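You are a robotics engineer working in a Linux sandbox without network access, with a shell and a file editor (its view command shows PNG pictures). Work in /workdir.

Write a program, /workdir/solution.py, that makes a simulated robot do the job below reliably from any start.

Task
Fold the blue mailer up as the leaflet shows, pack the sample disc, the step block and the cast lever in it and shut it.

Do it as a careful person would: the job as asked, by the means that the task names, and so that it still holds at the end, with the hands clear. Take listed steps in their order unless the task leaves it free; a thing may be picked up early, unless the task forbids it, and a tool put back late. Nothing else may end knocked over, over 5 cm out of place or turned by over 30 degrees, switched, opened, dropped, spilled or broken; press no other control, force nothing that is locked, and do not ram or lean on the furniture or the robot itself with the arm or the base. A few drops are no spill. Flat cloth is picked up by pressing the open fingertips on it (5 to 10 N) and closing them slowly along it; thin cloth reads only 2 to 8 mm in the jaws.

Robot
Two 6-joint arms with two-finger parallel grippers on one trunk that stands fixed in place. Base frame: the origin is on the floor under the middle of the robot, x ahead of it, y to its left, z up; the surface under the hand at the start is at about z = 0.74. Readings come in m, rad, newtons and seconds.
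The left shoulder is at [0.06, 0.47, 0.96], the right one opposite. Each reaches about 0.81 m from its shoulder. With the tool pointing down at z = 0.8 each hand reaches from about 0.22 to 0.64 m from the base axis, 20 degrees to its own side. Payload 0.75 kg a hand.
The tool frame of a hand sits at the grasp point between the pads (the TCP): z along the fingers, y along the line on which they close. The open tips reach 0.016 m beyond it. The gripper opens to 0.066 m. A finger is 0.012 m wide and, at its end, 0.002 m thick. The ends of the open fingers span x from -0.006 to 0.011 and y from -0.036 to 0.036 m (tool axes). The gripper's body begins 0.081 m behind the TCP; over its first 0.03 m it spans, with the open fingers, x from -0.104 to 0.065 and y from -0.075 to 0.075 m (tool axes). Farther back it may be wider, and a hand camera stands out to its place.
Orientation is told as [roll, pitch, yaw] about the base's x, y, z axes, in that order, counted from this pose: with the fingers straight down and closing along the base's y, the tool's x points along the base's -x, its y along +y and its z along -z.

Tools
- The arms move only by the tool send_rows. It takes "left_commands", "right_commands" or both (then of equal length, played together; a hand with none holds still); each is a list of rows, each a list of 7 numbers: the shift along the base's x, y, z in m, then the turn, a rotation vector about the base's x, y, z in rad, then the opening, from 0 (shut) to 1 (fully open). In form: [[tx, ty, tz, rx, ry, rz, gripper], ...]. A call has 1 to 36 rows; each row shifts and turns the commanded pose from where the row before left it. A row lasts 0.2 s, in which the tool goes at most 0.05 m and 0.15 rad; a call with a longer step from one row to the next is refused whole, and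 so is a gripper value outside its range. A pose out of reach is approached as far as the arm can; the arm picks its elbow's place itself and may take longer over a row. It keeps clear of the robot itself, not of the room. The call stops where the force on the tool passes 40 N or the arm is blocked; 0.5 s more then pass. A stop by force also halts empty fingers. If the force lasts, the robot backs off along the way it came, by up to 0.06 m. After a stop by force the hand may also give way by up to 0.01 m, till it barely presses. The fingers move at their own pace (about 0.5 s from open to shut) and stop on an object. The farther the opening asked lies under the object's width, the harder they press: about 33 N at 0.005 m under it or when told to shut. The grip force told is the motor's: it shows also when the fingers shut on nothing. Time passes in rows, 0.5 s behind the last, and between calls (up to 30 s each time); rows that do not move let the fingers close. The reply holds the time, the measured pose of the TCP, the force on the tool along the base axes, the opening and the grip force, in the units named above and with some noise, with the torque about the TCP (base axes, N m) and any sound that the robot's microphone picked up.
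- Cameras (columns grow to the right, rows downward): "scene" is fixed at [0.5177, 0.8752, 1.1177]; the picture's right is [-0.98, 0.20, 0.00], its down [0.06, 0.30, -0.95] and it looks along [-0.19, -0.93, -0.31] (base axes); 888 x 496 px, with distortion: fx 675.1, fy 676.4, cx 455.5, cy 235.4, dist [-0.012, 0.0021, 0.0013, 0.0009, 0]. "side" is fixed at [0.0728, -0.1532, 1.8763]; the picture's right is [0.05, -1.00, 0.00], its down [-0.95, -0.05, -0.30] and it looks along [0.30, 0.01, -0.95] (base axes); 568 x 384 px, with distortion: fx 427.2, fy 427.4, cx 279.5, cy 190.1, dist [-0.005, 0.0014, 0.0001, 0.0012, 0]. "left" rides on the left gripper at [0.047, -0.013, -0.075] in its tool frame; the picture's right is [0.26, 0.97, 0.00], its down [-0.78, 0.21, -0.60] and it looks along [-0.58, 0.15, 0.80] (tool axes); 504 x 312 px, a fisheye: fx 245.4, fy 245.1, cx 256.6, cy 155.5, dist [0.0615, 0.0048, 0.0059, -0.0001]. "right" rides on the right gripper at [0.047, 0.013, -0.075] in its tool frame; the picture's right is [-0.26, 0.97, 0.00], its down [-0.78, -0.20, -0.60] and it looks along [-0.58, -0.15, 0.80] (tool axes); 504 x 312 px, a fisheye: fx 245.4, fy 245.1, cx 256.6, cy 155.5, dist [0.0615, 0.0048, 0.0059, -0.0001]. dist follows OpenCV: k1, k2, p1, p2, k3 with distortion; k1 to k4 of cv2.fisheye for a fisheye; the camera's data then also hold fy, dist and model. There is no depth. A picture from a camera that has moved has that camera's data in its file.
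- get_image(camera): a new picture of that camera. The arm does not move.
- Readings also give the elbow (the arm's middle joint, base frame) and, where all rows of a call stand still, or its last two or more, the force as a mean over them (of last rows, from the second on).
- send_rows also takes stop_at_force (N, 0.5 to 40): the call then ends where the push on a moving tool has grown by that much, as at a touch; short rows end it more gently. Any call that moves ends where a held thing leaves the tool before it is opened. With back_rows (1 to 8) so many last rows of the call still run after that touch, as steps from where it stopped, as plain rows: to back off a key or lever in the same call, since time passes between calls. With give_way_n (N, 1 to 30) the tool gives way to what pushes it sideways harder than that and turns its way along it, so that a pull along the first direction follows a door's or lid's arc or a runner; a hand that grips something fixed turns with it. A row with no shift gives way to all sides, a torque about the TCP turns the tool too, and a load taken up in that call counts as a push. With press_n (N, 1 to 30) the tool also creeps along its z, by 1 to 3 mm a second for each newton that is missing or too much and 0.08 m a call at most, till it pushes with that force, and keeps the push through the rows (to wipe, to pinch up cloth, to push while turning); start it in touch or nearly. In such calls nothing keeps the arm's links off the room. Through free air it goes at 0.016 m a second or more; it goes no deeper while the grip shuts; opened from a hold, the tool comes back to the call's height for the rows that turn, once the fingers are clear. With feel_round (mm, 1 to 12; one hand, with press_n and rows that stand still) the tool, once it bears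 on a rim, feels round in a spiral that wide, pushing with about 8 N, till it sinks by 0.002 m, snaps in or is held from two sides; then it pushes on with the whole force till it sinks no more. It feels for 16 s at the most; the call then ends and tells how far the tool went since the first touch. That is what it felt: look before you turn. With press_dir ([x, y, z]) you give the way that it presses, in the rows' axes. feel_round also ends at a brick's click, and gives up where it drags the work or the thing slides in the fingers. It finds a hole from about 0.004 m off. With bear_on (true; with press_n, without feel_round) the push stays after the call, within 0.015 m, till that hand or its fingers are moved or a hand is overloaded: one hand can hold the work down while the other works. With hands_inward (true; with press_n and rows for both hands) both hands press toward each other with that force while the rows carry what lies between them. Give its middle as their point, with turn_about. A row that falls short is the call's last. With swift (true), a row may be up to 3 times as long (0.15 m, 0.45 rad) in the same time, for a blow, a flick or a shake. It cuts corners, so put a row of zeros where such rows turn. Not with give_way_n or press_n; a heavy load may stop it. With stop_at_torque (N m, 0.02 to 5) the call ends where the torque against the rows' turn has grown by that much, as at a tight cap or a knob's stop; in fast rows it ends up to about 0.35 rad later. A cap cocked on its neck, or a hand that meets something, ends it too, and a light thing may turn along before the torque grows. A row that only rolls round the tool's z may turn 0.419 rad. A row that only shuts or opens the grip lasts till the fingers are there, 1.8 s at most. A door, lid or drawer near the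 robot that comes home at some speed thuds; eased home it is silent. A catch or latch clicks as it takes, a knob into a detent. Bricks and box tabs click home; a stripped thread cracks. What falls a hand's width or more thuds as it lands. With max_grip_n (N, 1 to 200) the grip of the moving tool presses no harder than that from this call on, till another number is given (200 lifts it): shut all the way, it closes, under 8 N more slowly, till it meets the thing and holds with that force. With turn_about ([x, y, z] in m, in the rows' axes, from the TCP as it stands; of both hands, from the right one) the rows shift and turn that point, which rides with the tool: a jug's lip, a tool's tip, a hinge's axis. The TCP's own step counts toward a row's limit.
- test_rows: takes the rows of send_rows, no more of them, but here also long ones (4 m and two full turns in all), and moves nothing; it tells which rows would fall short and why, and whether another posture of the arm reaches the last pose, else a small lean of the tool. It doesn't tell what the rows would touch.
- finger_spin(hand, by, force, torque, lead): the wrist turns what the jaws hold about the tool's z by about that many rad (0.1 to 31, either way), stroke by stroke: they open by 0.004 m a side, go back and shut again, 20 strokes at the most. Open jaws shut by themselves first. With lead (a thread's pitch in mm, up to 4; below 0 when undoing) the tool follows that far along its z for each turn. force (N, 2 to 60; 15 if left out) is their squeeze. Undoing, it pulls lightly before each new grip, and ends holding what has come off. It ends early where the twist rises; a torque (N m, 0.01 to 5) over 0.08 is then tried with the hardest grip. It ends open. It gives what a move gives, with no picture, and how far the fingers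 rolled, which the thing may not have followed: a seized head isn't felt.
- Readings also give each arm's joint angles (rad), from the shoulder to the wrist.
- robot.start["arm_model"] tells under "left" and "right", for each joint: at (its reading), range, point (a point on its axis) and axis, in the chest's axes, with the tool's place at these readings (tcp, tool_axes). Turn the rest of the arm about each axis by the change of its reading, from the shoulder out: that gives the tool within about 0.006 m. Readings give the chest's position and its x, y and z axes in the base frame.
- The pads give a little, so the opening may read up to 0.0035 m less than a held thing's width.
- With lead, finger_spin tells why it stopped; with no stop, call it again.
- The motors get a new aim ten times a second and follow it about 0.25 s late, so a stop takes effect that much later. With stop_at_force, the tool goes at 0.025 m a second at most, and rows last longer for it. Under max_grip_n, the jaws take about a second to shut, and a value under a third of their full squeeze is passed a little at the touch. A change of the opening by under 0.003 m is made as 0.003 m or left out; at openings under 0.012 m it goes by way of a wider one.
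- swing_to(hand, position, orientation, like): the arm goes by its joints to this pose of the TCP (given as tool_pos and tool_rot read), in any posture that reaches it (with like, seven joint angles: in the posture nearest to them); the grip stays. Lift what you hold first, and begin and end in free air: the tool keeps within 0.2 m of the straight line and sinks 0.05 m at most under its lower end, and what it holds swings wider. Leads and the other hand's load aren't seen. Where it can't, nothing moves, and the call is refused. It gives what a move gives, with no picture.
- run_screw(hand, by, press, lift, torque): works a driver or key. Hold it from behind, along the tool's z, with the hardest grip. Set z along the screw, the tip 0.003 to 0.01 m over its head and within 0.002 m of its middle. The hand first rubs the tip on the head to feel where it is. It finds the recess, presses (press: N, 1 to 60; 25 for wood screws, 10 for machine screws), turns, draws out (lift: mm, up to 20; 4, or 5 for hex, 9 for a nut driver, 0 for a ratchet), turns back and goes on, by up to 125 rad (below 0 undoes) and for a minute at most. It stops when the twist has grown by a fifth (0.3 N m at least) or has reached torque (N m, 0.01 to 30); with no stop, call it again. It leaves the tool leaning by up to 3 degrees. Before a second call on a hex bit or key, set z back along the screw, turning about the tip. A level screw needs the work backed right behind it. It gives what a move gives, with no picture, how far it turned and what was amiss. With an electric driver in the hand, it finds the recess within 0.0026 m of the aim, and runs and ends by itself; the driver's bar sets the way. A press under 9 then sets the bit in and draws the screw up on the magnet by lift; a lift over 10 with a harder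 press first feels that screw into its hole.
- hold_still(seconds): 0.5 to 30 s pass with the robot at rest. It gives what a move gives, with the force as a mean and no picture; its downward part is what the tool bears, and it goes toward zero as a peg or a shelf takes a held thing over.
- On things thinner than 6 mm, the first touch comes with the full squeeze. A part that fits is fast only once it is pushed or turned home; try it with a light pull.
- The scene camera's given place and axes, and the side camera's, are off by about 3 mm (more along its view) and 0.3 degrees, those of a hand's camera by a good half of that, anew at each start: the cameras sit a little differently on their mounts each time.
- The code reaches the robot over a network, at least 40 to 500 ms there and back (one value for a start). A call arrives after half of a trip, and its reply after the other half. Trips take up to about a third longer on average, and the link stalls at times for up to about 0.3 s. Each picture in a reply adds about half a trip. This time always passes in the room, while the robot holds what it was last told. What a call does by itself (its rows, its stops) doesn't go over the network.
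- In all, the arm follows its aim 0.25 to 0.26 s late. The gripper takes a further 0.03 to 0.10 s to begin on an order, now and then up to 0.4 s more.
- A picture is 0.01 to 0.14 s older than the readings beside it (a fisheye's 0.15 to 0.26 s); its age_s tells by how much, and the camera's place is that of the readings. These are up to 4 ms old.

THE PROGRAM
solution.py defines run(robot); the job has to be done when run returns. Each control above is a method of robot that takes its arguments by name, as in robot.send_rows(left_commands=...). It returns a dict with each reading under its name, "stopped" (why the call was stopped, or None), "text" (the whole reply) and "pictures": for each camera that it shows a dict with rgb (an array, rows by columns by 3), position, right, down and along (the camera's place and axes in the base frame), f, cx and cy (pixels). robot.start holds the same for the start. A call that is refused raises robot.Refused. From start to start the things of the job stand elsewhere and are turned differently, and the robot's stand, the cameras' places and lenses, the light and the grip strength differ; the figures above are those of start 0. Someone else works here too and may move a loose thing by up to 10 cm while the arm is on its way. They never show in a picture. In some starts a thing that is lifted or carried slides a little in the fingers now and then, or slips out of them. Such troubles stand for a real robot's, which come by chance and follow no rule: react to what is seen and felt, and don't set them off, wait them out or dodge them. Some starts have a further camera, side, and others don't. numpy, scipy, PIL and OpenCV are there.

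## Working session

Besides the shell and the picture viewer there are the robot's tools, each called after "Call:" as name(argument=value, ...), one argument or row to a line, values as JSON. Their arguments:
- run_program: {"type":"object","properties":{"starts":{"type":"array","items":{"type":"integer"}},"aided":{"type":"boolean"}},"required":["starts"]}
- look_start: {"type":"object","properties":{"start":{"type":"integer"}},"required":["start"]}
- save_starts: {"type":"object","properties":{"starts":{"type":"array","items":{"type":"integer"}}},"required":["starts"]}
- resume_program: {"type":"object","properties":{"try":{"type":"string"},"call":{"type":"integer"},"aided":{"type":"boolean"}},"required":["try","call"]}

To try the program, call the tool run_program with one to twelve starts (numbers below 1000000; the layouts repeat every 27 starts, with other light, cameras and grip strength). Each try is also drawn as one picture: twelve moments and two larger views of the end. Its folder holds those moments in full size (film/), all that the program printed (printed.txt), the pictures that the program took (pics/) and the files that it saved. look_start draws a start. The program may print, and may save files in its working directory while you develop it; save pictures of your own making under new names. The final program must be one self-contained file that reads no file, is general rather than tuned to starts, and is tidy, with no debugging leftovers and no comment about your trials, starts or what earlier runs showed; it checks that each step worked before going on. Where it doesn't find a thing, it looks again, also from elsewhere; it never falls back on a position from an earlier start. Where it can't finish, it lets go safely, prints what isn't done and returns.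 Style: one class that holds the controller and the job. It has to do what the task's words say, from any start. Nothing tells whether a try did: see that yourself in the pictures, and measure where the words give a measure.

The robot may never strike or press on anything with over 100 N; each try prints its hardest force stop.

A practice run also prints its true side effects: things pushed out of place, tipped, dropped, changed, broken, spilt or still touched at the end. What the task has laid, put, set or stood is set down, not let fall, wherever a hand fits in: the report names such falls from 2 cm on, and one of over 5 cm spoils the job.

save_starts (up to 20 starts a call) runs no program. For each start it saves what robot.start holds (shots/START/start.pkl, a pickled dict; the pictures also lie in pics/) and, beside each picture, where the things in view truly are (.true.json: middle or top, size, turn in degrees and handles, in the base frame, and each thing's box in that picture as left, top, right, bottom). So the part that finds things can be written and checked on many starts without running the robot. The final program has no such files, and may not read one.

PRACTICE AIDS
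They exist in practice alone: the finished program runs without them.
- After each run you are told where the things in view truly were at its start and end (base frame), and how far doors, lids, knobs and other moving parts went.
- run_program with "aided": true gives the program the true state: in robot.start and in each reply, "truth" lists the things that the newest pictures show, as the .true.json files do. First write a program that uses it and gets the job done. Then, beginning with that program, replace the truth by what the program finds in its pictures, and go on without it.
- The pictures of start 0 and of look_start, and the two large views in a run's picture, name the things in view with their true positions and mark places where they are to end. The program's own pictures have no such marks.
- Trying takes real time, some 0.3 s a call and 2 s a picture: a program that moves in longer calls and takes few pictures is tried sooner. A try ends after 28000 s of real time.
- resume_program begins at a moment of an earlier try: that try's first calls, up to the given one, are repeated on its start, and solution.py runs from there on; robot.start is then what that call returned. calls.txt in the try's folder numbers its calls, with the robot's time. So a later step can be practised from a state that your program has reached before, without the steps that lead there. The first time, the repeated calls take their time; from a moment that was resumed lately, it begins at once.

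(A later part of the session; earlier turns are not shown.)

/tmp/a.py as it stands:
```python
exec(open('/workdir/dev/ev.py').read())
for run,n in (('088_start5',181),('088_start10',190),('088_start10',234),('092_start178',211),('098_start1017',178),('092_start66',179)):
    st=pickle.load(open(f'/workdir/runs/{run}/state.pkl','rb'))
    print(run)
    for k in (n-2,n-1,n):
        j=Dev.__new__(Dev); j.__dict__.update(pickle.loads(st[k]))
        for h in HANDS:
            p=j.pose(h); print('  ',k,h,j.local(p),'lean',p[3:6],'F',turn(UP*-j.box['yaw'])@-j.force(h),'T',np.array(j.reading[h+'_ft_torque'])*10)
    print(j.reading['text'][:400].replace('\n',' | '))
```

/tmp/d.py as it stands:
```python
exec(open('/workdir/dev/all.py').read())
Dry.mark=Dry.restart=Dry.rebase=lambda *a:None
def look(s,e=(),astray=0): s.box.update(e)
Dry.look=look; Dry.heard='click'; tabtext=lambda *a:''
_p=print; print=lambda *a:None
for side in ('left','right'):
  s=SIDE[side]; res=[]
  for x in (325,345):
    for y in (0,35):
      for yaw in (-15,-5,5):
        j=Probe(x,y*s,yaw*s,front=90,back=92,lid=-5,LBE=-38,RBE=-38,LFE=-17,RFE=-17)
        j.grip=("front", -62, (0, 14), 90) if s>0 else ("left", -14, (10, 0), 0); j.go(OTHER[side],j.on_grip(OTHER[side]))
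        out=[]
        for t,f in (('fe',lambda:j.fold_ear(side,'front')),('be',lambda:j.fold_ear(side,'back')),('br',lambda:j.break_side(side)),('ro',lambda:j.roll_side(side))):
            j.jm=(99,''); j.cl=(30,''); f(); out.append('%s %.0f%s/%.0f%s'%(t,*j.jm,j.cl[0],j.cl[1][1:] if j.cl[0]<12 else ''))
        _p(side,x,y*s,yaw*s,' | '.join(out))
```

Call:
run_program(
  starts=[3021,2999],
  aided=true,
)

```text
start 3021: the program ran to its end; ended at 471 s after 310 calls; force stops 0; side effects: none; picture: runs/123_start3021/film.png
truly, at the start (base frame, m): blue mailer middle [0.307, 0.084, 0.741], turned -114.0 degrees; sample disc middle [0.684, 0.146, 0.748], turned -21.0 degrees; blue mailer inside top [0.311, 0.083, 0.743], turned -114.0 degrees; step block middle [0.508, 0.368, 0.748], turned -71.0 degrees; cast lever middle [0.454, -0.26, 0.748], turned 164.0 degrees; blue mailer right back ear middle [0.343, -0.066, 0.741], turned to 0.0 degrees (shut 90.0, open 0.0); blue mailer right outer wall middle [0.253, -0.037, 0.741], turned to 0.0 degrees (shut 90.0, open 0.0); blue mailer right lid wing middle [0.435, -0.097, 0.741], turned to 0.0 degrees (shut 90.0, open 0.0); blue mailer right wall top middle [0.237, -0.072, 0.741], turned to 0.0 degrees (shut 90.0, open 0.0); blue mailer right inner wall middle [0.222, -0.106, 0.741], turned to 0.0 degrees (shut 90.0, open 0.0); blue mailer back wall middle [0.395, 0.045, 0.741], turned to -0.0 degrees (shut 90.0, open 0.0); blue mailer lid middle [0.481, 0.006, 0.741], turned to -0.0 degrees (shut 90.0, open 0.0); blue mailer left wall top middle [0.377, 0.24, 0.741], turned to 0.0 degrees (shut 90.0, open 0.0); blue mailer left inner wall middle [0.392, 0.274, 0.741], turned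 to 0.0 degrees (shut 90.0, open 0.0); blue mailer left outer wall middle [0.361, 0.206, 0.741], turned to 0.0 degrees (shut 90.0, open 0.0); blue mailer right front ear middle [0.171, 0.011, 0.741], turned to -0.0 degrees (shut 90.0, open 0.0)
truly, at the end (base frame, m): blue mailer middle [0.307, 0.084, 0.741], turned -114.0 degrees; sample disc middle [0.425, 0.44, 0.748], turned 116.0 degrees; blue mailer inside top [0.311, 0.083, 0.743], turned -114.0 degrees; step block middle [0.324, 0.44, 0.748], turned 0.0 degrees; cast lever middle [0.432, -0.443, 0.748], turned -180.0 degrees; blue mailer left inner wall middle [0.392, 0.274, 0.741], turned to 0.0 degrees (shut 90.0, open 0.0); blue mailer left wall top middle [0.377, 0.24, 0.741], turned to 0.0 degrees (shut 90.0, open 0.0); blue mailer left front ear middle [0.271, 0.235, 0.741], turned to -0.0 degrees (shut 90.0, open 0.0); blue mailer left outer wall middle [0.361, 0.206, 0.741], turned to 0.0 degrees (shut 90.0, open 0.0); blue mailer left back ear middle [0.444, 0.157, 0.741], turned to 0.0 degrees (shut 90.0, open 0.0); blue mailer front wall middle [0.22, 0.123, 0.741], turned to 0.0 degrees (shut 90.0, open 0.0); blue mailer right inner wall middle [0.222, -0.106, 0.741], turned to 0.0 degrees (shut 90.0, open 0.0); blue mailer right lid wing middle [0.435, -0.097, 0.741], turned to 0.0 degrees (shut 90.0, open 0.0); blue mailer right back ear middle [0.343, -0.066, 0.741], turned to 0.0 degrees (shut 90.0, open 0.0); blue mailer right wall top middle [0.237, -0.072, 0.741], turned to 0.0 degrees (shut 90.0, open 0.0); blue mailer back wall middle [0.395, 0.045, 0.741], turned to -0.0 degrees (shut 90.0, open 0.0)
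truly, parts that move: blue mailer right back ear turns from 90 (shut) to 0 (open) degrees: 0 at the start, 0 to 0 on the way, 0 at the end; blue mailer right outer wall turns from 90 (shut) to 0 (open) degrees: 0 at the start, 0 to 0 on the way, 0 at the end; blue mailer right lid wing turns from 90 (shut) to 0 (open) degrees: 0 at the start, 0 to 0 on the way, 0 at the end; blue mailer right wall top turns from 90 (shut) to 0 (open) degrees: 0 at the start, 0 to 0 on the way, 0 at the end; blue mailer right inner wall turns from 90 (shut) to 0 (open) degrees: 0 at the start, 0 to 0 on the way, 0 at the end; blue mailer back wall turns from 90 (shut) to 0 (open) degrees: -0 at the start, -0 to -0 on the way, -0 at the end; blue mailer lid turns from 90 (shut) to 0 (open) degrees: -0 at the start, -0 to -0 on the way, -0 at the end; blue mailer left wall top turns from 90 (shut) to 0 (open) degrees: 0 at the start, 0 to 0 on the way, 0 at the end

start 2999: the program ran to its end; ended at 348 s after 220 calls; force stops 0; side effects: lab disc on the floor; lab steps on the floor; picture: runs/123_start2999/film.png
truly, at the start (base frame, m): blue mailer middle [0.354, 0.031, 0.741], turned -52.0 degrees; sample disc middle [0.622, 0.287, 0.748], turned -29.0 degrees; blue mailer inside top [0.357, 0.033, 0.743], turned -52.0 degrees; step block middle [0.741, 0.268, 0.748], turned -130.0 degrees; cast lever middle [0.41, -0.295, 0.748], turned 135.0 degrees; blue mailer left back ear middle [0.352, 0.186, 0.741], turned to 0.0 degrees (shut 90.0, open 0.0); blue mailer right front ear middle [0.356, -0.124, 0.741], turned to -0.0 degrees (shut 90.0, open 0.0); blue mailer left lid wing middle [0.433, 0.238, 0.741], turned to 0.0 degrees (shut 90.0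, open 0.0); blue mailer front wall middle [0.279, -0.029, 0.741], turned to 0.0 degrees (shut 90.0, open 0.0); blue mailer left outer wall middle [0.271, 0.135, 0.741], turned to 0.0 degrees (shut 90.0, open 0.0); blue mailer right outer wall middle [0.437, -0.073, 0.741], turned to 0.0 degrees (shut 90.0, open 0.0); blue mailer back wall middle [0.429, 0.09, 0.741], turned to -0.0 degrees (shut 90.0, open 0.0); blue mailer left wall top middle [0.248, 0.165, 0.741], turned to 0.0 degrees (shut 90.0, open 0.0); blue mailer right wall top middle [0.46, -0.103, 0.741], turned to 0.0 degrees (shut 90.0, open 0.0); blue mailer left inner wall middle [0.225, 0.194, 0.741], turned to 0.0 degrees (shut 90.0, open 0.0); blue mailer lid middle [0.503, 0.149, 0.741], turned to -0.0 degrees (shut 90.0, open 0.0)
truly, at the end (base frame, m): blue mailer middle [0.353, 0.029, 0.741], turned -51.0 degrees; sample disc middle [-0.734, 0.489, 0.008], turned -79.0 degrees; blue mailer inside top [0.356, 0.032, 0.743], turned -51.0 degrees; step block middle [0.256, 0.54, 0.008], turned 143.0 degrees; cast lever middle [0.213, -0.436, 0.748], turned 144.0 degrees; blue mailer left back ear middle [0.35, 0.184, 0.741], turned to 0.0 degrees (shut 90.0, open 0.0); blue mailer left lid wing middle [0.431, 0.237, 0.742], turned to -0.0 degrees (shut 90.0, open 0.0); blue mailer left inner wall middle [0.223, 0.192, 0.742], turned to -0.0 degrees (shut 90.0, open 0.0); blue mailer left wall top middle [0.246, 0.163, 0.742], turned to -0.0 degrees (shut 90.0, open 0.0); blue mailer left outer wall middle [0.27, 0.133, 0.742], turned to 0.0 degrees (shut 90.0, open 0.0); blue mailer right front ear middle [0.356, -0.126, 0.742], turned to -0.0 degrees (shut 90.0, open 0.0); blue mailer right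 inner wall middle [0.483, -0.133, 0.741], turned to 0.0 degrees (shut 90.0, open 0.0); blue mailer lid middle [0.501, 0.149, 0.742], turned to 0.0 degrees (shut 90.0, open 0.0); blue mailer back wall middle [0.428, 0.09, 0.741], turned to 0.0 degrees (shut 90.0, open 0.0); blue mailer right wall top middle [0.46, -0.104, 0.741], turned to 0.0 degrees (shut 90.0, open 0.0); blue mailer right outer wall middle [0.436, -0.074, 0.741], turned to -0.0 degrees (shut 90.0, open 0.0)
truly, parts that move: blue mailer left back ear turns from 90 (shut) to 0 (open) degrees: 0 at the start, 0 to 0 on the way, 0 at the end; blue mailer right front ear turns from 90 (shut) to 0 (open) degrees: -0 at the start, -0 to -0 on the way, -0 at the end; blue mailer left lid wing turns from 90 (shut) to 0 (open) degrees: 0 at the start, 0 to 0 on the way, -0 at the end; blue mailer front wall turns from 90 (shut) to 0 (open) degrees: 0 at the start, 0 to 0 on the way, 0 at the end; blue mailer left outer wall turns from 90 (shut) to 0 (open) degrees: 0 at the start, 0 to 0 on the way, 0 at the end; blue mailer right outer wall turns from 90 (shut) to 0 (open) degrees: 0 at the start, 0 to 0 on the way, -0 at the end; blue mailer back wall turns from 90 (shut) to 0 (open) degrees: -0 at the start, -0 to -0 on the way, 0 at the end; blue mailer left wall top turns from 90 (shut) to 0 (open) degrees: 0 at the start, 0 to 0 on the way, -0 at the end
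```

```bash
cd /workdir && for s in 3021 2999; do echo == $s; grep -E "found|spy|drawn|set |===|#|Trouble|clearing" runs/123_start$s/log.txt | cut -c1-150 | tail -48; done
```

```text
== 3021
==== MARK finding the blank 34 t 56.1
found 41 | disc 0.68 (690,146,0) d(6,0,0) | block 0.88 (512,368,115) d(4,0,6) | lever 0.92 (456,-258,165) d(2,2,1)
spy 43 | block 0.93 (510,370,110) d(2,2,1)
 58 set l at [-35.8 372.3   4.3] err [0. 0. 0.] F [  4.    0.4 -10.8] w 29.1
spy 65 | lever 0.92 (456,-258,165) d(2,2,1)
 81 set r at [ 324.5 -430.7    3.1] err [0. 0. 0.] F [ 2.7  0.8 -9.1] w 29.5
spy 88 | disc 0.89 (692,146,0) d(8,0,0)
 97 drawn l at [163.7 267.1  17.3] err [ 8.5 -6.   1. ] F [-4.5  0.7 -7.3] w 0.0
spy 100 | disc 0.97 (554,266,0) d(0,0,0)
115 set l at [-123.4  333.3    7.4] err [0. 0. 0.] F [  4.5   0.5 -15.2] w 48.4
==== MARK clearing the table 120 t 193.2
spy 122 | lever 0.91 (426,-440,0) d(1,2,1)
137 set r at [ 188.9 -469.8    1.6] err [0. 0. 0.] F [  6.    4.3 -22.3] w 29.5
spy 148 | disc 0.94 (334,440,0) d(3,0,0)
spy 155 | disc 0.76 (284,458,0) d(1,0,0)
spy 157 | disc 0.94 (286,458,0) d(3,0,0)
170 set l at [-197.   388.1    2.5] err [0. 0. 0.] F [  2.5   2.2 -13. ] w 48.0
spy 181 | block 0.94 (428,440,0) d(2,0,1)
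194 set l at [-146.6  279.4    3.7] err [0. 0. 0.] F [  2.7  -2.6 -12.8] w 29.1
=== shoved
found 211 | disc 0.48 (232,-454,0) d(40,-974,0) | lever 0.49 (670,-550,105) d(448,-102,-45) | block 0.46 (656,-448,95) d(454,-830,-45)
found 218 | disc 0.67 (194,524,0) d(2,4,0) | block 0.77 (204,382,140) d(2,0,0) | lever 0.92 (222,-446,150) d(0,2,0)
spy 220 | disc 0.76 (194,520,0) d(2,0,0)
228 drawn l at [-162.6  336.9   17.8] err [-7.3 -0.7  0.5] F [  5.1   0.1 -10.2] w 0.0
spy 231 | disc 0.96 (298,460,0) d(3,1,0)
243 set l at [-35.3 372.8   4. ] err [0. 0. 0.] F [ 1.5  0.4 -5.8] w 48.7
spy 250 | block 0.82 (204,382,140) d(2,0,0)
258 drawn l at [-113.   268.3   14.6] err [-5.7 -2.4 -0.1] F [ 4.9  1.  -9.6] w 0.0
spy 261 | block 0.93 (318,376,140) d(5,-1,1)
274 set l at [-125.6  331.8    4.4] err [0. 0. 0.] F [  1.3   1.2 -11.7] w 29.1
spy 281 | lever 0.92 (222,-446,150) d(0,2,0)
288 drawn r at [ 209.6 -457.5   17. ] err [-3.  -3.6  0.5] F [ 3.   4.1 -9.4] w 0.0
spy 291 | lever 0.93 (318,-418,150) d(2,2,0)
305 set r at [ 329.7 -429.3    3.9] err [0. 0. 0.] F [ 3.   2.3 -9.6] w 30.1
== 2999
==== MARK finding the blank 34 t 56.2
found 41 | disc 0.82 (618,288,0) d(-4,1,0) | block 0.78 (736,268,55) d(-5,0,5) | lever 0.90 (402,-294,135) d(-8,1,0)
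spy 43 | lever 0.89 (404,-294,130) d(-6,1,-5)
 58 set r at [-231.  -418.8    1.6] err [0. 0. 0.] F [ 1.6 -1.4 -9.2] w 29.6
spy 65 | disc 0.96 (616,288,0) d(-6,1,0)
 80 set l at [318.3 269.7   8.6] err [0. 0. 0.] F [ 2.1 -1.3 -5.8] w 49.0
spy 87 | block 0.83 (736,272,65) d(-5,4,15)
   # 98 ["left hand out of reach, approached as far as the arm can: row 18 (row 18: the arm can't take that pose from this posture; short by 0.009 m a
 98 drawn l at [383.1  55.8  13.7] err [ 23.2 -39.6   0.2] F [-4.3  4.8 -6. ] w 0.0
spy 101 | block 0.92 (566,318,50) d(-7,1,0)
114 set l at [237.7 332.1   7.7] err [0. 0. 0.] F [ 0.6  0.1 -6. ] w 29.2
==== MARK clearing the table 119 t 189.0
spy 121 | lever 0.90 (428,-438,5) d(-7,0,1)
136 set r at [-328.1 -317.1    3.5] err [0. 0. 0.] F [  3.3  -1.8 -19.1] w 29.6
spy 148 | disc 0.95 (430,444,0) d(-7,4,0)
162 set l at [256.6 419.1   4.3] err [0. 0. 0.] F [  0.9  -1.2 -15.1] w 48.3
   # 169 ['heard: thud, thud, thud, thud']
spy 174 | block 0.97 (330,440,0) d(-4,1,0)
188 set l at [182.3 324.9   3.2] err [0. 0. 0.] F [  0.3  -4.  -17.3] w 29.2
   # 195 ['heard: thud, thud']
=== shoved
found 206 | disc 0.49 (220,-450,0) d(954,-939,0) | block 0.55 (680,-522,160) d(424,-1062,17) | lever 0.54 (656,-494,100) d(443,-58,-44)
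found 213 | block 0.55 (682,-522,160) d(426,-1062,17) | lever 0.53 (176,128,105) d(-37,564,-39) | disc 0.43 (218,-442,0) d(952,-931,0)
found 220 | block 0.54 (680,-522,160) d(424,-1062,17) | lever 0.53 (176,128,105) d(-37,564,-39) | disc 0.44 (218,-442,0) d(952,-931,0)
    raise Trouble(f"the {missing[0]} is not to be seen on the table")
<run_path>.Trouble: the disc is not to be seen on the table
```

```bash
cd /workdir && ./final.sh && python3 /tmp/c.py; cp solution.py /tmp/final_v3.py; wc solution.py; cat final.sh; ls src
```

```text
 1585  9896 81217 /workdir/solution.py
undefined set()
undefined attrs set()
long lines []
['                print(f"{name}: {trouble}")', '            print("Not done: " + ", ".join(stage[0] for stage in stages))']
 1585  9896 81217 solution.py
#!/bin/bash
# builds the final solution.py
cd /workdir
{ cat src/[0-9]*.py | sed '/#D$/d'; printf '\n\ndef run(robot):\n    Job(robot).run()\n'; } > /tmp/final_raw.py
python3 - <<'PY'
import re
s=open('/tmp/final_raw.py').read()
s=re.sub(r'\n{3,}(?=    )','\n\n',s)                      # one blank line inside the class
s=re.sub(r'\n{2,}(?=(def |class |# ---))','\n\n\n',s)      # two at the top level
s=re.sub(r'(# -{20,}[a-z ]*)\n\n\n',r'\1\n\n',s)
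s=re.sub(r'\n{4,}','\n\n\n',s)
open('/workdir/solution.py','w').write(s)
PY
python3 -m py_compile /workdir/solution.py; wc /workdir/solution.py
10_geom.py
20_model.py
25_parts.py
30_ctrl.py
40_steps.py
50_fold.py
55_pack.py
60_shut.py
dev.py
```

```bash
cd /workdir && sed -n 1,420p solution.py
```

```text
"""Fold the blue mailer, pack three parts in it and shut it.

Lengths are in mm and angles in degrees; only the calls to the robot use m and rad.
Box frame: origin under the middle of the base panel, x toward the lid, y to the left, z up.
A hand pose is [x, y, z, lean_x, lean_y, spin, opening, fx, fy, fz]: the point between the
fingertips, the lean of the fingers from straight down, the heading of the gripper's bulky side,
the opening, and the force in N with which the fingertips are to push there.
"""
import re
from contextlib import suppress
from itertools import permutations
from types import SimpleNamespace

import cv2
import numpy as np
from scipy.spatial.transform import Rotation

HANDS = ("left", "right")
CAMERAS = ("left", "right", "scene")
SIDE = {"left": 1, "right": -1}
OTHER = {"left": "right", "right": "left"}
TABLE = 740.0
JAWS = 66.0
NEAREST = 272.0  # the least x at which the open jaws clear the robot's platform
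TIP = np.array([4.0, 0.0, 16.0])
TOOL_DOWN = np.diag([-1.0, 1.0, -1.0])
DEAD_BAND = np.array([0.12, 0.62, 0.33, 0.15, 0.25, 0.12])
STIFFNESS = np.array([1190.0, 3900.0, 3700.0, 850.0, 2100.0, 500.0])  # N mm per degree
UP = np.array([0.0, 0.0, 1.0])
PLACE = ("x", "y", "yaw")
WIDTHS = {"disc": 48.6, "block": 29.2, "lever": 30.2}
STATIONS = {"walls": (380, 45, 85), "left": (345, 15, -15), "right": (342, -20, 15), "lid": (330, -50, 12)}
LOCKED_SIDE = {"outer": 90, "top": 82, "inner": 98, "front ear": 90, "back ear": 90}
SLOTS = {"disc": (-16, 0), "block": (6, 48), "lever": (6, -50)}


def sin(a):
    return np.sin(np.radians(a))


def cos(a):
    return np.cos(np.radians(a))


def heading(v):
    return float(np.degrees(np.arctan2(v[1], v[0])))


def wrap(a, middle=0.0, period=360.0):
    return (a - middle + period / 2) % period - period / 2 + middle


def unit(v):
    return np.asarray(v, float) / np.linalg.norm(v)


def turn(v):
    """Rotation matrix of a rotation vector in degrees."""
    return cv2.Rodrigues(np.radians(np.asarray(v, float)))[0]


def turn_of(R):
    return Rotation.from_matrix(R).as_rotvec(degrees=True)


# ---------------------------------------------------------------------------------- arms

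def hand_pose(x, y, z, lean_x=0.0, lean_y=0.0, spin=0.0, opening=0.0, force=(0, 0, 0)):
    return np.array([x, y, z, lean_x, lean_y, spin, opening, *force], float)


def changed(pose, shift=(0, 0, 0), opening=None, force=(0, 0, 0)):
    return hand_pose(*pose[:3] + shift, *pose[3:6], pose[6] if opening is None else opening, force)


def rows_for(step, speed):
    """How many rows a change of a hand pose takes."""
    shift, lean, force = (np.linalg.norm(part) for part in (step[:3], step[3:5], step[7:]))
    return int(np.ceil(max(shift / (speed * 0.2), (lean + abs(step[5])) / 6.5, abs(step[6]) / 23, force / 6, 1)))


def attitude(pose):
    return turn([pose[4], -pose[3], 0]) @ turn(UP * pose[5]) @ TOOL_DOWN


def pose_of(hand, tip, R, opening):
    z = R[:, 2]
    lean = z[:2] * np.degrees(np.arccos(np.clip(-z[2], -1, 1))) / (np.hypot(*z[:2]) + 1e-9)
    spin = heading(turn([-lean[1], lean[0], 0]) @ -R[:, 0])
    return unwound(hand, hand_pose(*tip, *lean, spin, opening))


def shoulder_of(hand):
    return np.array([60.0, 470.0 * SIDE[hand], 960.0])


def joint_axes(hand, tip, R):
    """Axis and a point on it for the six joints, from the shoulder out."""
    shoulder = shoulder_of(hand)
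    wrist = tip - R @ (TIP + [0, 0, 200])
    span = wrist - shoulder
    reach = np.linalg.norm(span)
    out = unit([span[0], span[1], 0])
    rise = np.arcsin(span[2] / reach) + np.arccos(min(1.0, (reach ** 2 + 306 ** 2 - 300 ** 2) / (612 * reach)))
    elbow = shoulder + 306 * (out * np.cos(rise) + UP * np.sin(rise))
    across, forearm = np.cross(UP, out), unit(wrist - elbow)
    return [(UP, shoulder), (across, shoulder), (across, elbow), (forearm, wrist),
            (unit(np.cross(forearm, R[:, 2])), wrist), (R[:, 2], wrist)]


def arm_span(hand, pose):
    """The distance from the shoulder to the wrist."""
    axes = joint_axes(hand, pose[:3], attitude(pose))
    return np.linalg.norm(axes[3][1] - axes[0][1])


def unwound(hand, pose):
    """The pose with the whole turns of its spin chosen as the wrist's last joint needs them."""
    R = attitude(pose)
    axes = [axis for axis, _ in joint_axes(hand, pose[:3], R)]
    roll = np.degrees(np.arctan2(np.cross(axes[4], R[:, 1]) @ axes[5], axes[4] @ R[:, 1]))
    return np.r_[pose[:5], wrap(pose[5], heading(axes[1]) - 90 - roll), pose[6:]]


def true_frame(hand, tip, R, offsets):
    """Where a hand that reads (tip, R) is, given the errors of its joint readings."""
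    for (axis, point), offset in reversed(list(zip(joint_axes(hand, tip, R), offsets))):
        Q = turn(axis * offset)
        tip, R = point + Q @ (tip - point), Q @ R
    return tip, R


def read_frame(hand, tip, R, offsets):
    """The inverse of true_frame."""
    p, Q = tip, R
    for _ in range(4):
        p1, Q1 = true_frame(hand, p, Q, offsets)
        p, Q = p + tip - p1, R @ Q1.T @ Q
    return p, Q


# ------------------------------------------------------------------------------- cameras

def white_balance(data):
    """Gains that make the robot's own grey, which fills the darkest quarter of a picture, neutral."""
    rgb = cv2.GaussianBlur(np.asarray(data["rgb"], np.float32), (0, 0), 1.5).reshape(-1, 3) + 0.1
    darkest = rgb[rgb.sum(1) <= np.percentile(rgb.sum(1), 25)]
    return 1 / np.median(darkest / darkest.mean(1, keepdims=True), 0)


def make_camera(data, gains):
    """A camera's geometry, and its picture as maps of brightness, of warm against blue and of the grey robot."""
    u, _, v = np.linalg.svd(np.stack([data["right"], data["down"], data["along"]], 1))
    smooth = cv2.GaussianBlur(np.minimum(np.asarray(data["rgb"], np.float32) * gains, 255 * gains.min()), (0, 0), 0.7)
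    light, tint = smooth.mean(-1), smooth[..., 2] - smooth[..., 0]
    warmth = -tint / (3 * light + 20)
    blue = warmth / (np.percentile(warmth[warmth < -0.11], 40) if (warmth < -0.11).sum() > 50 else -0.2)
    dark = (light < 0.4 * np.percentile(light, 90)) & (np.abs(blue) < 0.4)
    grey = dark | (light < 0.7 * np.percentile(light, 90)) & (np.abs(warmth) < 0.03)
    votes = np.where(blue > 0.5, 1, dark - 1.0).astype(np.float32)
    return SimpleNamespace(p=np.array(data["position"]) * 1000, R=u @ v, fisheye=data.get("model") == "fisheye",
                           f=np.array([data["f"], data.get("fy", data["f"])]), c=np.array([data["cx"], data["cy"]]),
                           k=np.array(data.get("dist", [0.0] * 5), float),
                           light=light, tint=tint, warmth=warmth, blue=blue,
                           dark=dark.astype(np.float32), grey=grey.astype(np.float32),
                           votes=cv2.resize(votes, None, fx=0.5, fy=0.5, interpolation=cv2.INTER_AREA))


def shifted(cam, twist):
    """The camera moved by twist: a shift, and a turn about its pivot."""
    Q = turn(twist[3:])
    return SimpleNamespace(**{**vars(cam), "R": Q @ cam.R, "p": cam.pivot + Q @ (cam.p - cam.pivot) + twist[:3]})


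def project(cam, points):
    q, k = (points - cam.p) @ cam.R, cam.k
    if cam.fisheye:
        r = np.hypot(q[..., :1], q[..., 1:2]) + 1e-9
        t = np.arctan2(r, q[..., 2:])
        return cam.c + cam.f * q[..., :2] * t * np.polyval([*k[3::-1], 1], t * t) / r
    a, b = np.moveaxis(q[..., :2] / np.maximum(q[..., 2:], 1.0), -1, 0)
    r2 = np.minimum(a * a + b * b, 2.0)
    g = np.polyval([k[4], k[1], k[0], 1], r2)
    return cam.c + cam.f * np.stack([a * g + 2 * k[2] * a * b + k[3] * (r2 + 2 * a * a),
                                     b * g + k[2] * (r2 + 2 * b * b) + 2 * k[3] * a * b], -1)


def rays(cam, pixels):
    m = (np.asarray(pixels, float) - cam.c) / cam.f
    if cam.fisheye:
        d = np.linalg.norm(m, axis=1, keepdims=True) + 1e-9
        t = d
        for _ in range(10):
            t = d / np.polyval([*cam.k[3::-1], 1], t * t)
        return np.c_[np.sin(t) * m / d, np.cos(t)] @ cam.R.T
    q = np.c_[cv2.undistortPoints(m[:, None], np.eye(3), cam.k)[:, 0], np.ones(len(m))]
    return q / np.linalg.norm(q, axis=1, keepdims=True) @ cam.R.T


def sample(image, pixels, outside=None):
    q = pixels.astype(np.float32)
    border = dict(borderMode=cv2.BORDER_REPLICATE) if outside is None else dict(borderValue=outside)
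    return cv2.remap(image, q[..., 0], q[..., 1], cv2.INTER_LINEAR, **border)


# -------------------------------------------------------------------------------- mailer

HALF = 1.4


def mailer_panels():
    """For each panel of the flat blank: its parent, a point and the axis of its crease, its outline."""
    table = {
        "base": (None, (0, 0), (0, 0), [(-61.5, -98.3), (61.5, -98.3), (61.5, 98.3), (-61.5, 98.3)]),
        "front": ("base", (-61.5, 0), (0, 1), [(-61.5, -95), (-61.5, 95), (-130.7, 95), (-130.7, -95)]),
        "back": ("base", (61.5, 0), (0, -1), [(61.5, -95), (130.7, -95), (130.7, 95), (61.5, 95)]),
        "lid": ("back", (130.7, 0), (0, -1), [(130.7, -87.2), (250.4, -87.2), (250.4, 87.2), (130.7, 87.2)]),
        "tuck": ("lid", (250.4, 0), (0, -1), [(250.4, -82.5), (291, -82.5), (302, -79.5), (310, -71.5), (313, -60.5),
                                              (313, 60.5), (310, 71.5), (302, 79.5), (291, 82.5), (250.4, 82.5)])}
    ear = [(65, 95), (128.5, 95), (126, 128.5), (112.5, 152.5), (68, 152.5), (65, 149)]
    for hand, s in SIDE.items():
        for name, parent, y, outline in (
                ("outer", "base", 98.3, [(-63, 98.3), (63, 98.3), (63, 167.2), (-63, 167.2)]),
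                ("top", hand + " outer", 167.2, [(-58.5, 167.2), (58.5, 167.2), (58.5, 174.1), (-58.5, 174.1)]),
                ("inner", hand + " top", 174.1, [(-58.5, 174.1), (58.5, 174.1), (55.7, 242), (-55.7, 242)]),
                ("back ear", "back", 95, ear),
                ("front ear", "front", 95, [(-a, b) for a, b in ear]),
                ("wing", "lid", 87.2, [(134.5, 87.2), (243.5, 87.2), (222.5, 147), (184.5, 147), (165, 132),
                                       (152, 119), (143, 108), (137, 97)])):
            table[f"{hand} {name}"] = (parent, (0, s * y), (s, 0), [(a, s * b) for a, b in outline])
    panels = {}
    for name, (parent, point, axis, outline) in table.items():
        corners = np.array(outline, float)
        if cv2.contourArea(corners.astype(np.float32), True) < 0:
            corners = corners[::-1]
        panels[name] = SimpleNamespace(parent=parent, point=np.array([*point, 0.0]), axis=np.array([*axis, 0.0]),
                                       corners=corners, chain=[name] + (panels[parent].chain if parent else []))
    return panels


def edge_samples(step, phase):
    """Points along all panel edges: panel index, place and direction on the flat blank."""
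    rows = []
    for i, panel in enumerate(PANELS.values()):
        for a, b in zip(panel.corners, np.roll(panel.corners, -1, 0)):
            n = max(1, int(np.linalg.norm(b - a) / step))
            rows += [(i, *(a + (b - a) * (j + phase) / n), 0, *unit(b - a), 0) for j in range(n)]
    rows = np.array(rows)
    return rows[:, 0].astype(int), rows[:, 1:4], rows[:, 4:]


PANELS = mailer_panels()
NAMES = list(PANELS)
EDGE_PANEL, EDGE_POINT, EDGE_WAY = edge_samples(5.0, 0.5)
RIM_PANEL, RIM_POINT, _ = edge_samples(35.0, 0.0)


def panel_frames(box):
    """Rotations and shifts that take points of the flat blank to the room, one for each panel."""
    Rs, ts = [turn(UP * box["yaw"])], [np.array([box["x"], box["y"], TABLE + HALF])]
    for name in NAMES[1:]:
        panel = PANELS[name]
        R, t = Rs[NAMES.index(panel.parent)], ts[NAMES.index(panel.parent)]
        Q = turn(panel.axis * box[name])
        Rs.append(R @ Q)
        ts.append(t + R @ (panel.point - Q @ panel.point))
    return np.array(Rs), np.array(ts)


def first_hit(frames, origin, directions, grow=0.0):
    """Distance to the first panel on each ray, and that panel's index or -1."""
    depth, who = np.full(len(directions), np.inf), np.full(len(directions), -1)
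    for i, (R, t, panel) in enumerate(zip(*frames, PANELS.values())):
        a, d = R.T @ (origin - t), directions @ R
        s = (np.sign(a[2]) * HALF - a[2]) / np.where(np.abs(d[:, 2]) < 1e-9, 1e-9, d[:, 2])
        edges = np.roll(panel.corners, -1, 0) - panel.corners
        normals = edges[:, ::-1] * [1, -1] / np.linalg.norm(edges, axis=1, keepdims=True)
        beyond = (a[:2] + s[:, None] * d[:, :2]) @ normals.T - (panel.corners * normals).sum(1)
        hit = (s > 0) & (s < depth) & (beyond.max(1) < grow)
        depth[hit], who[hit] = s[hit], i
    return depth, who


def visible_edges(frames, cam, only=None):
    """The points of the mailer's outline, or of one panel's edges, that the camera sees, with pixels and normals."""
    Rs, ts = frames
    facing = np.sign(np.einsum("nj,nj->n", Rs[:, :, 2], cam.p - ts))[EDGE_PANEL, None]
    points = np.einsum("nij,nj->ni", Rs[EDGE_PANEL], EDGE_POINT + facing * HALF * UP) + ts[EDGE_PANEL]
    pixels = project(cam, points)
    way = project(cam, points + np.einsum("nij,nj->ni", Rs[EDGE_PANEL], EDGE_WAY)) - pixels
    normals = way[:, ::-1] * [-1, 1] * facing / (np.linalg.norm(way, axis=1, keepdims=True) + 1e-9)
    keep = (pixels > 3).all(1) & (pixels < np.array(cam.light.shape[::-1]) - 4).all(1)
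    keep &= (points - cam.p) @ cam.R[:, 2] > 10
    if only:
        keep &= EDGE_PANEL == NAMES.index(only)
    edges = SimpleNamespace(panel=EDGE_PANEL[keep], points=points[keep], pixels=pixels[keep], normals=normals[keep])
    if not keep.any():
        return None
    distance = np.linalg.norm(edges.points - cam.p, axis=1)
    seen = first_hit(frames, cam.p, (edges.points - cam.p) / distance[:, None])[0] > distance - 4
    if not only:
        seen &= first_hit(frames, cam.p, rays(cam, edges.pixels - 2 * edges.normals))[1] >= 0
        seen &= first_hit(frames, cam.p, rays(cam, edges.pixels + 3 * edges.normals), 1.5)[1] < 0
    return SimpleNamespace(**{k: v[seen] for k, v in vars(edges).items()}) if seen.any() else None


def ear_angle(box, name, cams):
    """The angle of an ear that stands in front of blue card, found by its pale cut edge; None if none is seen."""
    def pale(angle, cam):
        edges = visible_edges(panel_frames({**box, name: angle}), cam, name)
        if edges is None:
            return 0.0
        blue = sample(cam.blue, edges.pixels[:, None] + np.arange(-3.0, 3.1)[None, :, None] * edges.normals[:, None])
        beside = np.minimum(blue[:, 0], blue[:, -1])
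        paler = np.clip((beside - blue[:, 2:-2].min(1)) / 0.3, 0, 1)
        return (paler * (beside > 0.5) * (edges.points[:, 2] > TABLE + 8)).sum()

    angles = np.arange(30.0, 150.0, 3.0)
    scores = np.array([sum(pale(angle, cam) for cam in cams) for angle in angles])
    return float(angles[scores.argmax()]) if scores.max() > np.median(scores) + 4 else None


def edge_offsets(cam, edges, reach):
    """For each edge point: how far off the nearest rim of blue card is, or nan, and whether the view of it is free."""
    steps = np.arange(-reach - 5, reach + 5.1)
    lines = edges.pixels[:, None] + steps[None, :, None] * edges.normals[:, None]
    blue, tint, dark = (sample(image, lines) for image in (cam.blue, cam.tint, cam.dark))
    k = np.arange(4, len(steps) - 6)
    rim = ((blue[:, k] >= 0.5) & (blue[:, k + 1] < 0.5) & (blue[:, k - 2] > 0.6) & (blue[:, k + 3] < 0.35)
           & (dark[:, k + 4] + dark[:, k + 6] < 1.2))
    contrast = np.maximum(tint[:, k - 2] - tint[:, k + 3], 1e-3)
    width = sum(np.clip((tint[:, k + i] - tint[:, k + 3]) / contrast, 0, 1) for i in (-1, 0, 1, 2))
    offsets = np.where(rim, steps[k] - 1.5 + width, 1e9)
    nearest = offsets[np.arange(len(offsets)), np.abs(offsets).argmin(1)]
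    middle = len(steps) // 2
    clear = (sample(cam.grey, lines)[:, middle - 2] < 0.5) & (dark[:, middle + 4] < 0.5)
    return np.where(nearest < 1e8, nearest, np.nan), clear


def fit_mailer(box, free, cams, shared=(), reaches=(20, 12, 8, 5, 3, 3)):
    """Fit the mailer's outline to pictures.

    free gives the spread of each quantity of box that may change, shared the spread of unknowns that move
    the cameras through each camera's matrix `lever`. Each camera may also move by its own `slack`.
    """
    keys, n = list(free), len(free) + len(shared)
    spread = np.concatenate([list(free.values()), shared] + [cam.slack for cam in cams])
    x = np.zeros(len(spread))
    for reach in reaches:
        now = {**box, **{k: box[k] + d for k, d in zip(keys, x * spread)}}
        frames = Rs, ts = panel_frames(now)
        rows, misses, expected = [np.zeros((0, len(x)))], [np.zeros(0)], 0
        for j, cam in enumerate(cams):
            lever = np.zeros((6, len(x)))
            lever[:, n + 6 * j:n + 6 * j + 6] = np.eye(6)
            if len(shared):
                lever[:, len(keys):n] = cam.lever
            cam = shifted(cam, lever @ (x * spread))
            edges = visible_edges(frames, cam)
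            if edges is None:
                continue
            miss, clear = edge_offsets(cam, edges, reach)
            expected += clear.sum()
            slope = np.stack([((project(cam, edges.points + e) - edges.pixels) * edges.normals).sum(1)
                              for e in np.eye(3) * 0.1], 1) * 10
            J = -np.c_[slope, np.radians(np.cross(edges.points - cam.pivot, slope))] @ lever
            for i, key in enumerate(keys):
                if key in ("x", "y"):
                    J[:, i] = slope[:, "xy".index(key)]
                elif key == "yaw":
                    J[:, i] = np.radians(np.cross(edges.points - ts[0], slope)[:, 2])
                else:
                    m, panel = NAMES.index(key), PANELS[key]
                    carried = np.array([key in p.chain for p in PANELS.values()])[edges.panel]
                    arm = edges.points - Rs[m] @ panel.point - ts[m]
                    J[:, i] = np.radians(np.cross(arm, slope) @ Rs[m] @ panel.axis) * carried
            rows.append(J[np.isfinite(miss)] * spread)
            misses.append(miss[np.isfinite(miss)])
        J, miss, step, scale = np.concatenate(rows), np.concatenate(misses), np.zeros(len(x)), max(reach / 4, 0.8)
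        for _ in range(6):
            weight = 1 / (1 + ((miss - J @ step) / scale) ** 2) / (3 * scale) ** 2
            H = J.T @ (J * weight[:, None]) + np.eye(len(x))
            step = np.linalg.solve(H, J.T @ (weight * miss) - x)
        x += step
    good = int((np.abs(miss - J @ step) < 1.5).sum())
    return SimpleNamespace(box={**box, **{k: float(box[k] + d) for k, d in zip(keys, x * spread)}},
                           shared=(x * spread)[len(keys):n], good=good, share=good / max(expected, 1),
                           doubt=dict(zip(keys, np.sqrt(np.diag(np.linalg.inv(H))) * spread)))


def overlap(box, cams):
    """How many more pixels of blue card than of anything else the mailer would cover."""
    Rs, ts = panel_frames(box)
    points = np.einsum("nij,nj->ni", Rs[RIM_PANEL], RIM_POINT) + ts[RIM_PANEL]
    total = 0.0
    for cam in cams:
        pixels = np.round(np.clip(project(cam, points), -3000, 3000) * 8 - 4).astype(np.int32)
        mask = np.zeros(cam.votes.shape, np.uint8)
        for i in range(len(NAMES)):
            cv2.fillPoly(mask, [pixels[RIM_PANEL == i]], 1, shift=4)
        total += cv2.mean(cam.votes, mask)[0] * cv2.countNonZero(mask)
    return total


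def scan_mailer(guess, free, cams):
    """Move the quantities named in free, one at a time, to where the mailer covers the blue pixels best."""
    ways = [{key: 1} for key in free]
    ways += [{key: 1, PANELS[key].parent: -1} for key in ("lid", "tuck") if key in free and PANELS[key].parent in free]

    def score(box):
        surprise = sum(np.log1p(((box[key] - guess[key]) / spread) ** 2) for key, spread in free.items())
        return overlap(box, cams) - 20 * surprise

    best, top = guess, score(guess)
    for steps in ((0.5, 1, 1.6, 2.3, 3, 4, 5), (0.3, 0.7, 1.2, 2), (0.15, 0.4, 0.8)):
        for way in ways:
            start, spread = best, min(free[key] for key in way)
            for step in np.r_[steps, np.negative(steps)] * spread:
                box = {**start, **{key: start[key] + sign * step for key, sign in way.items()}}
                possible = all(-100 < box[key] < (100 if "outer" in key else 175) for key in way if key in PANELS)
```

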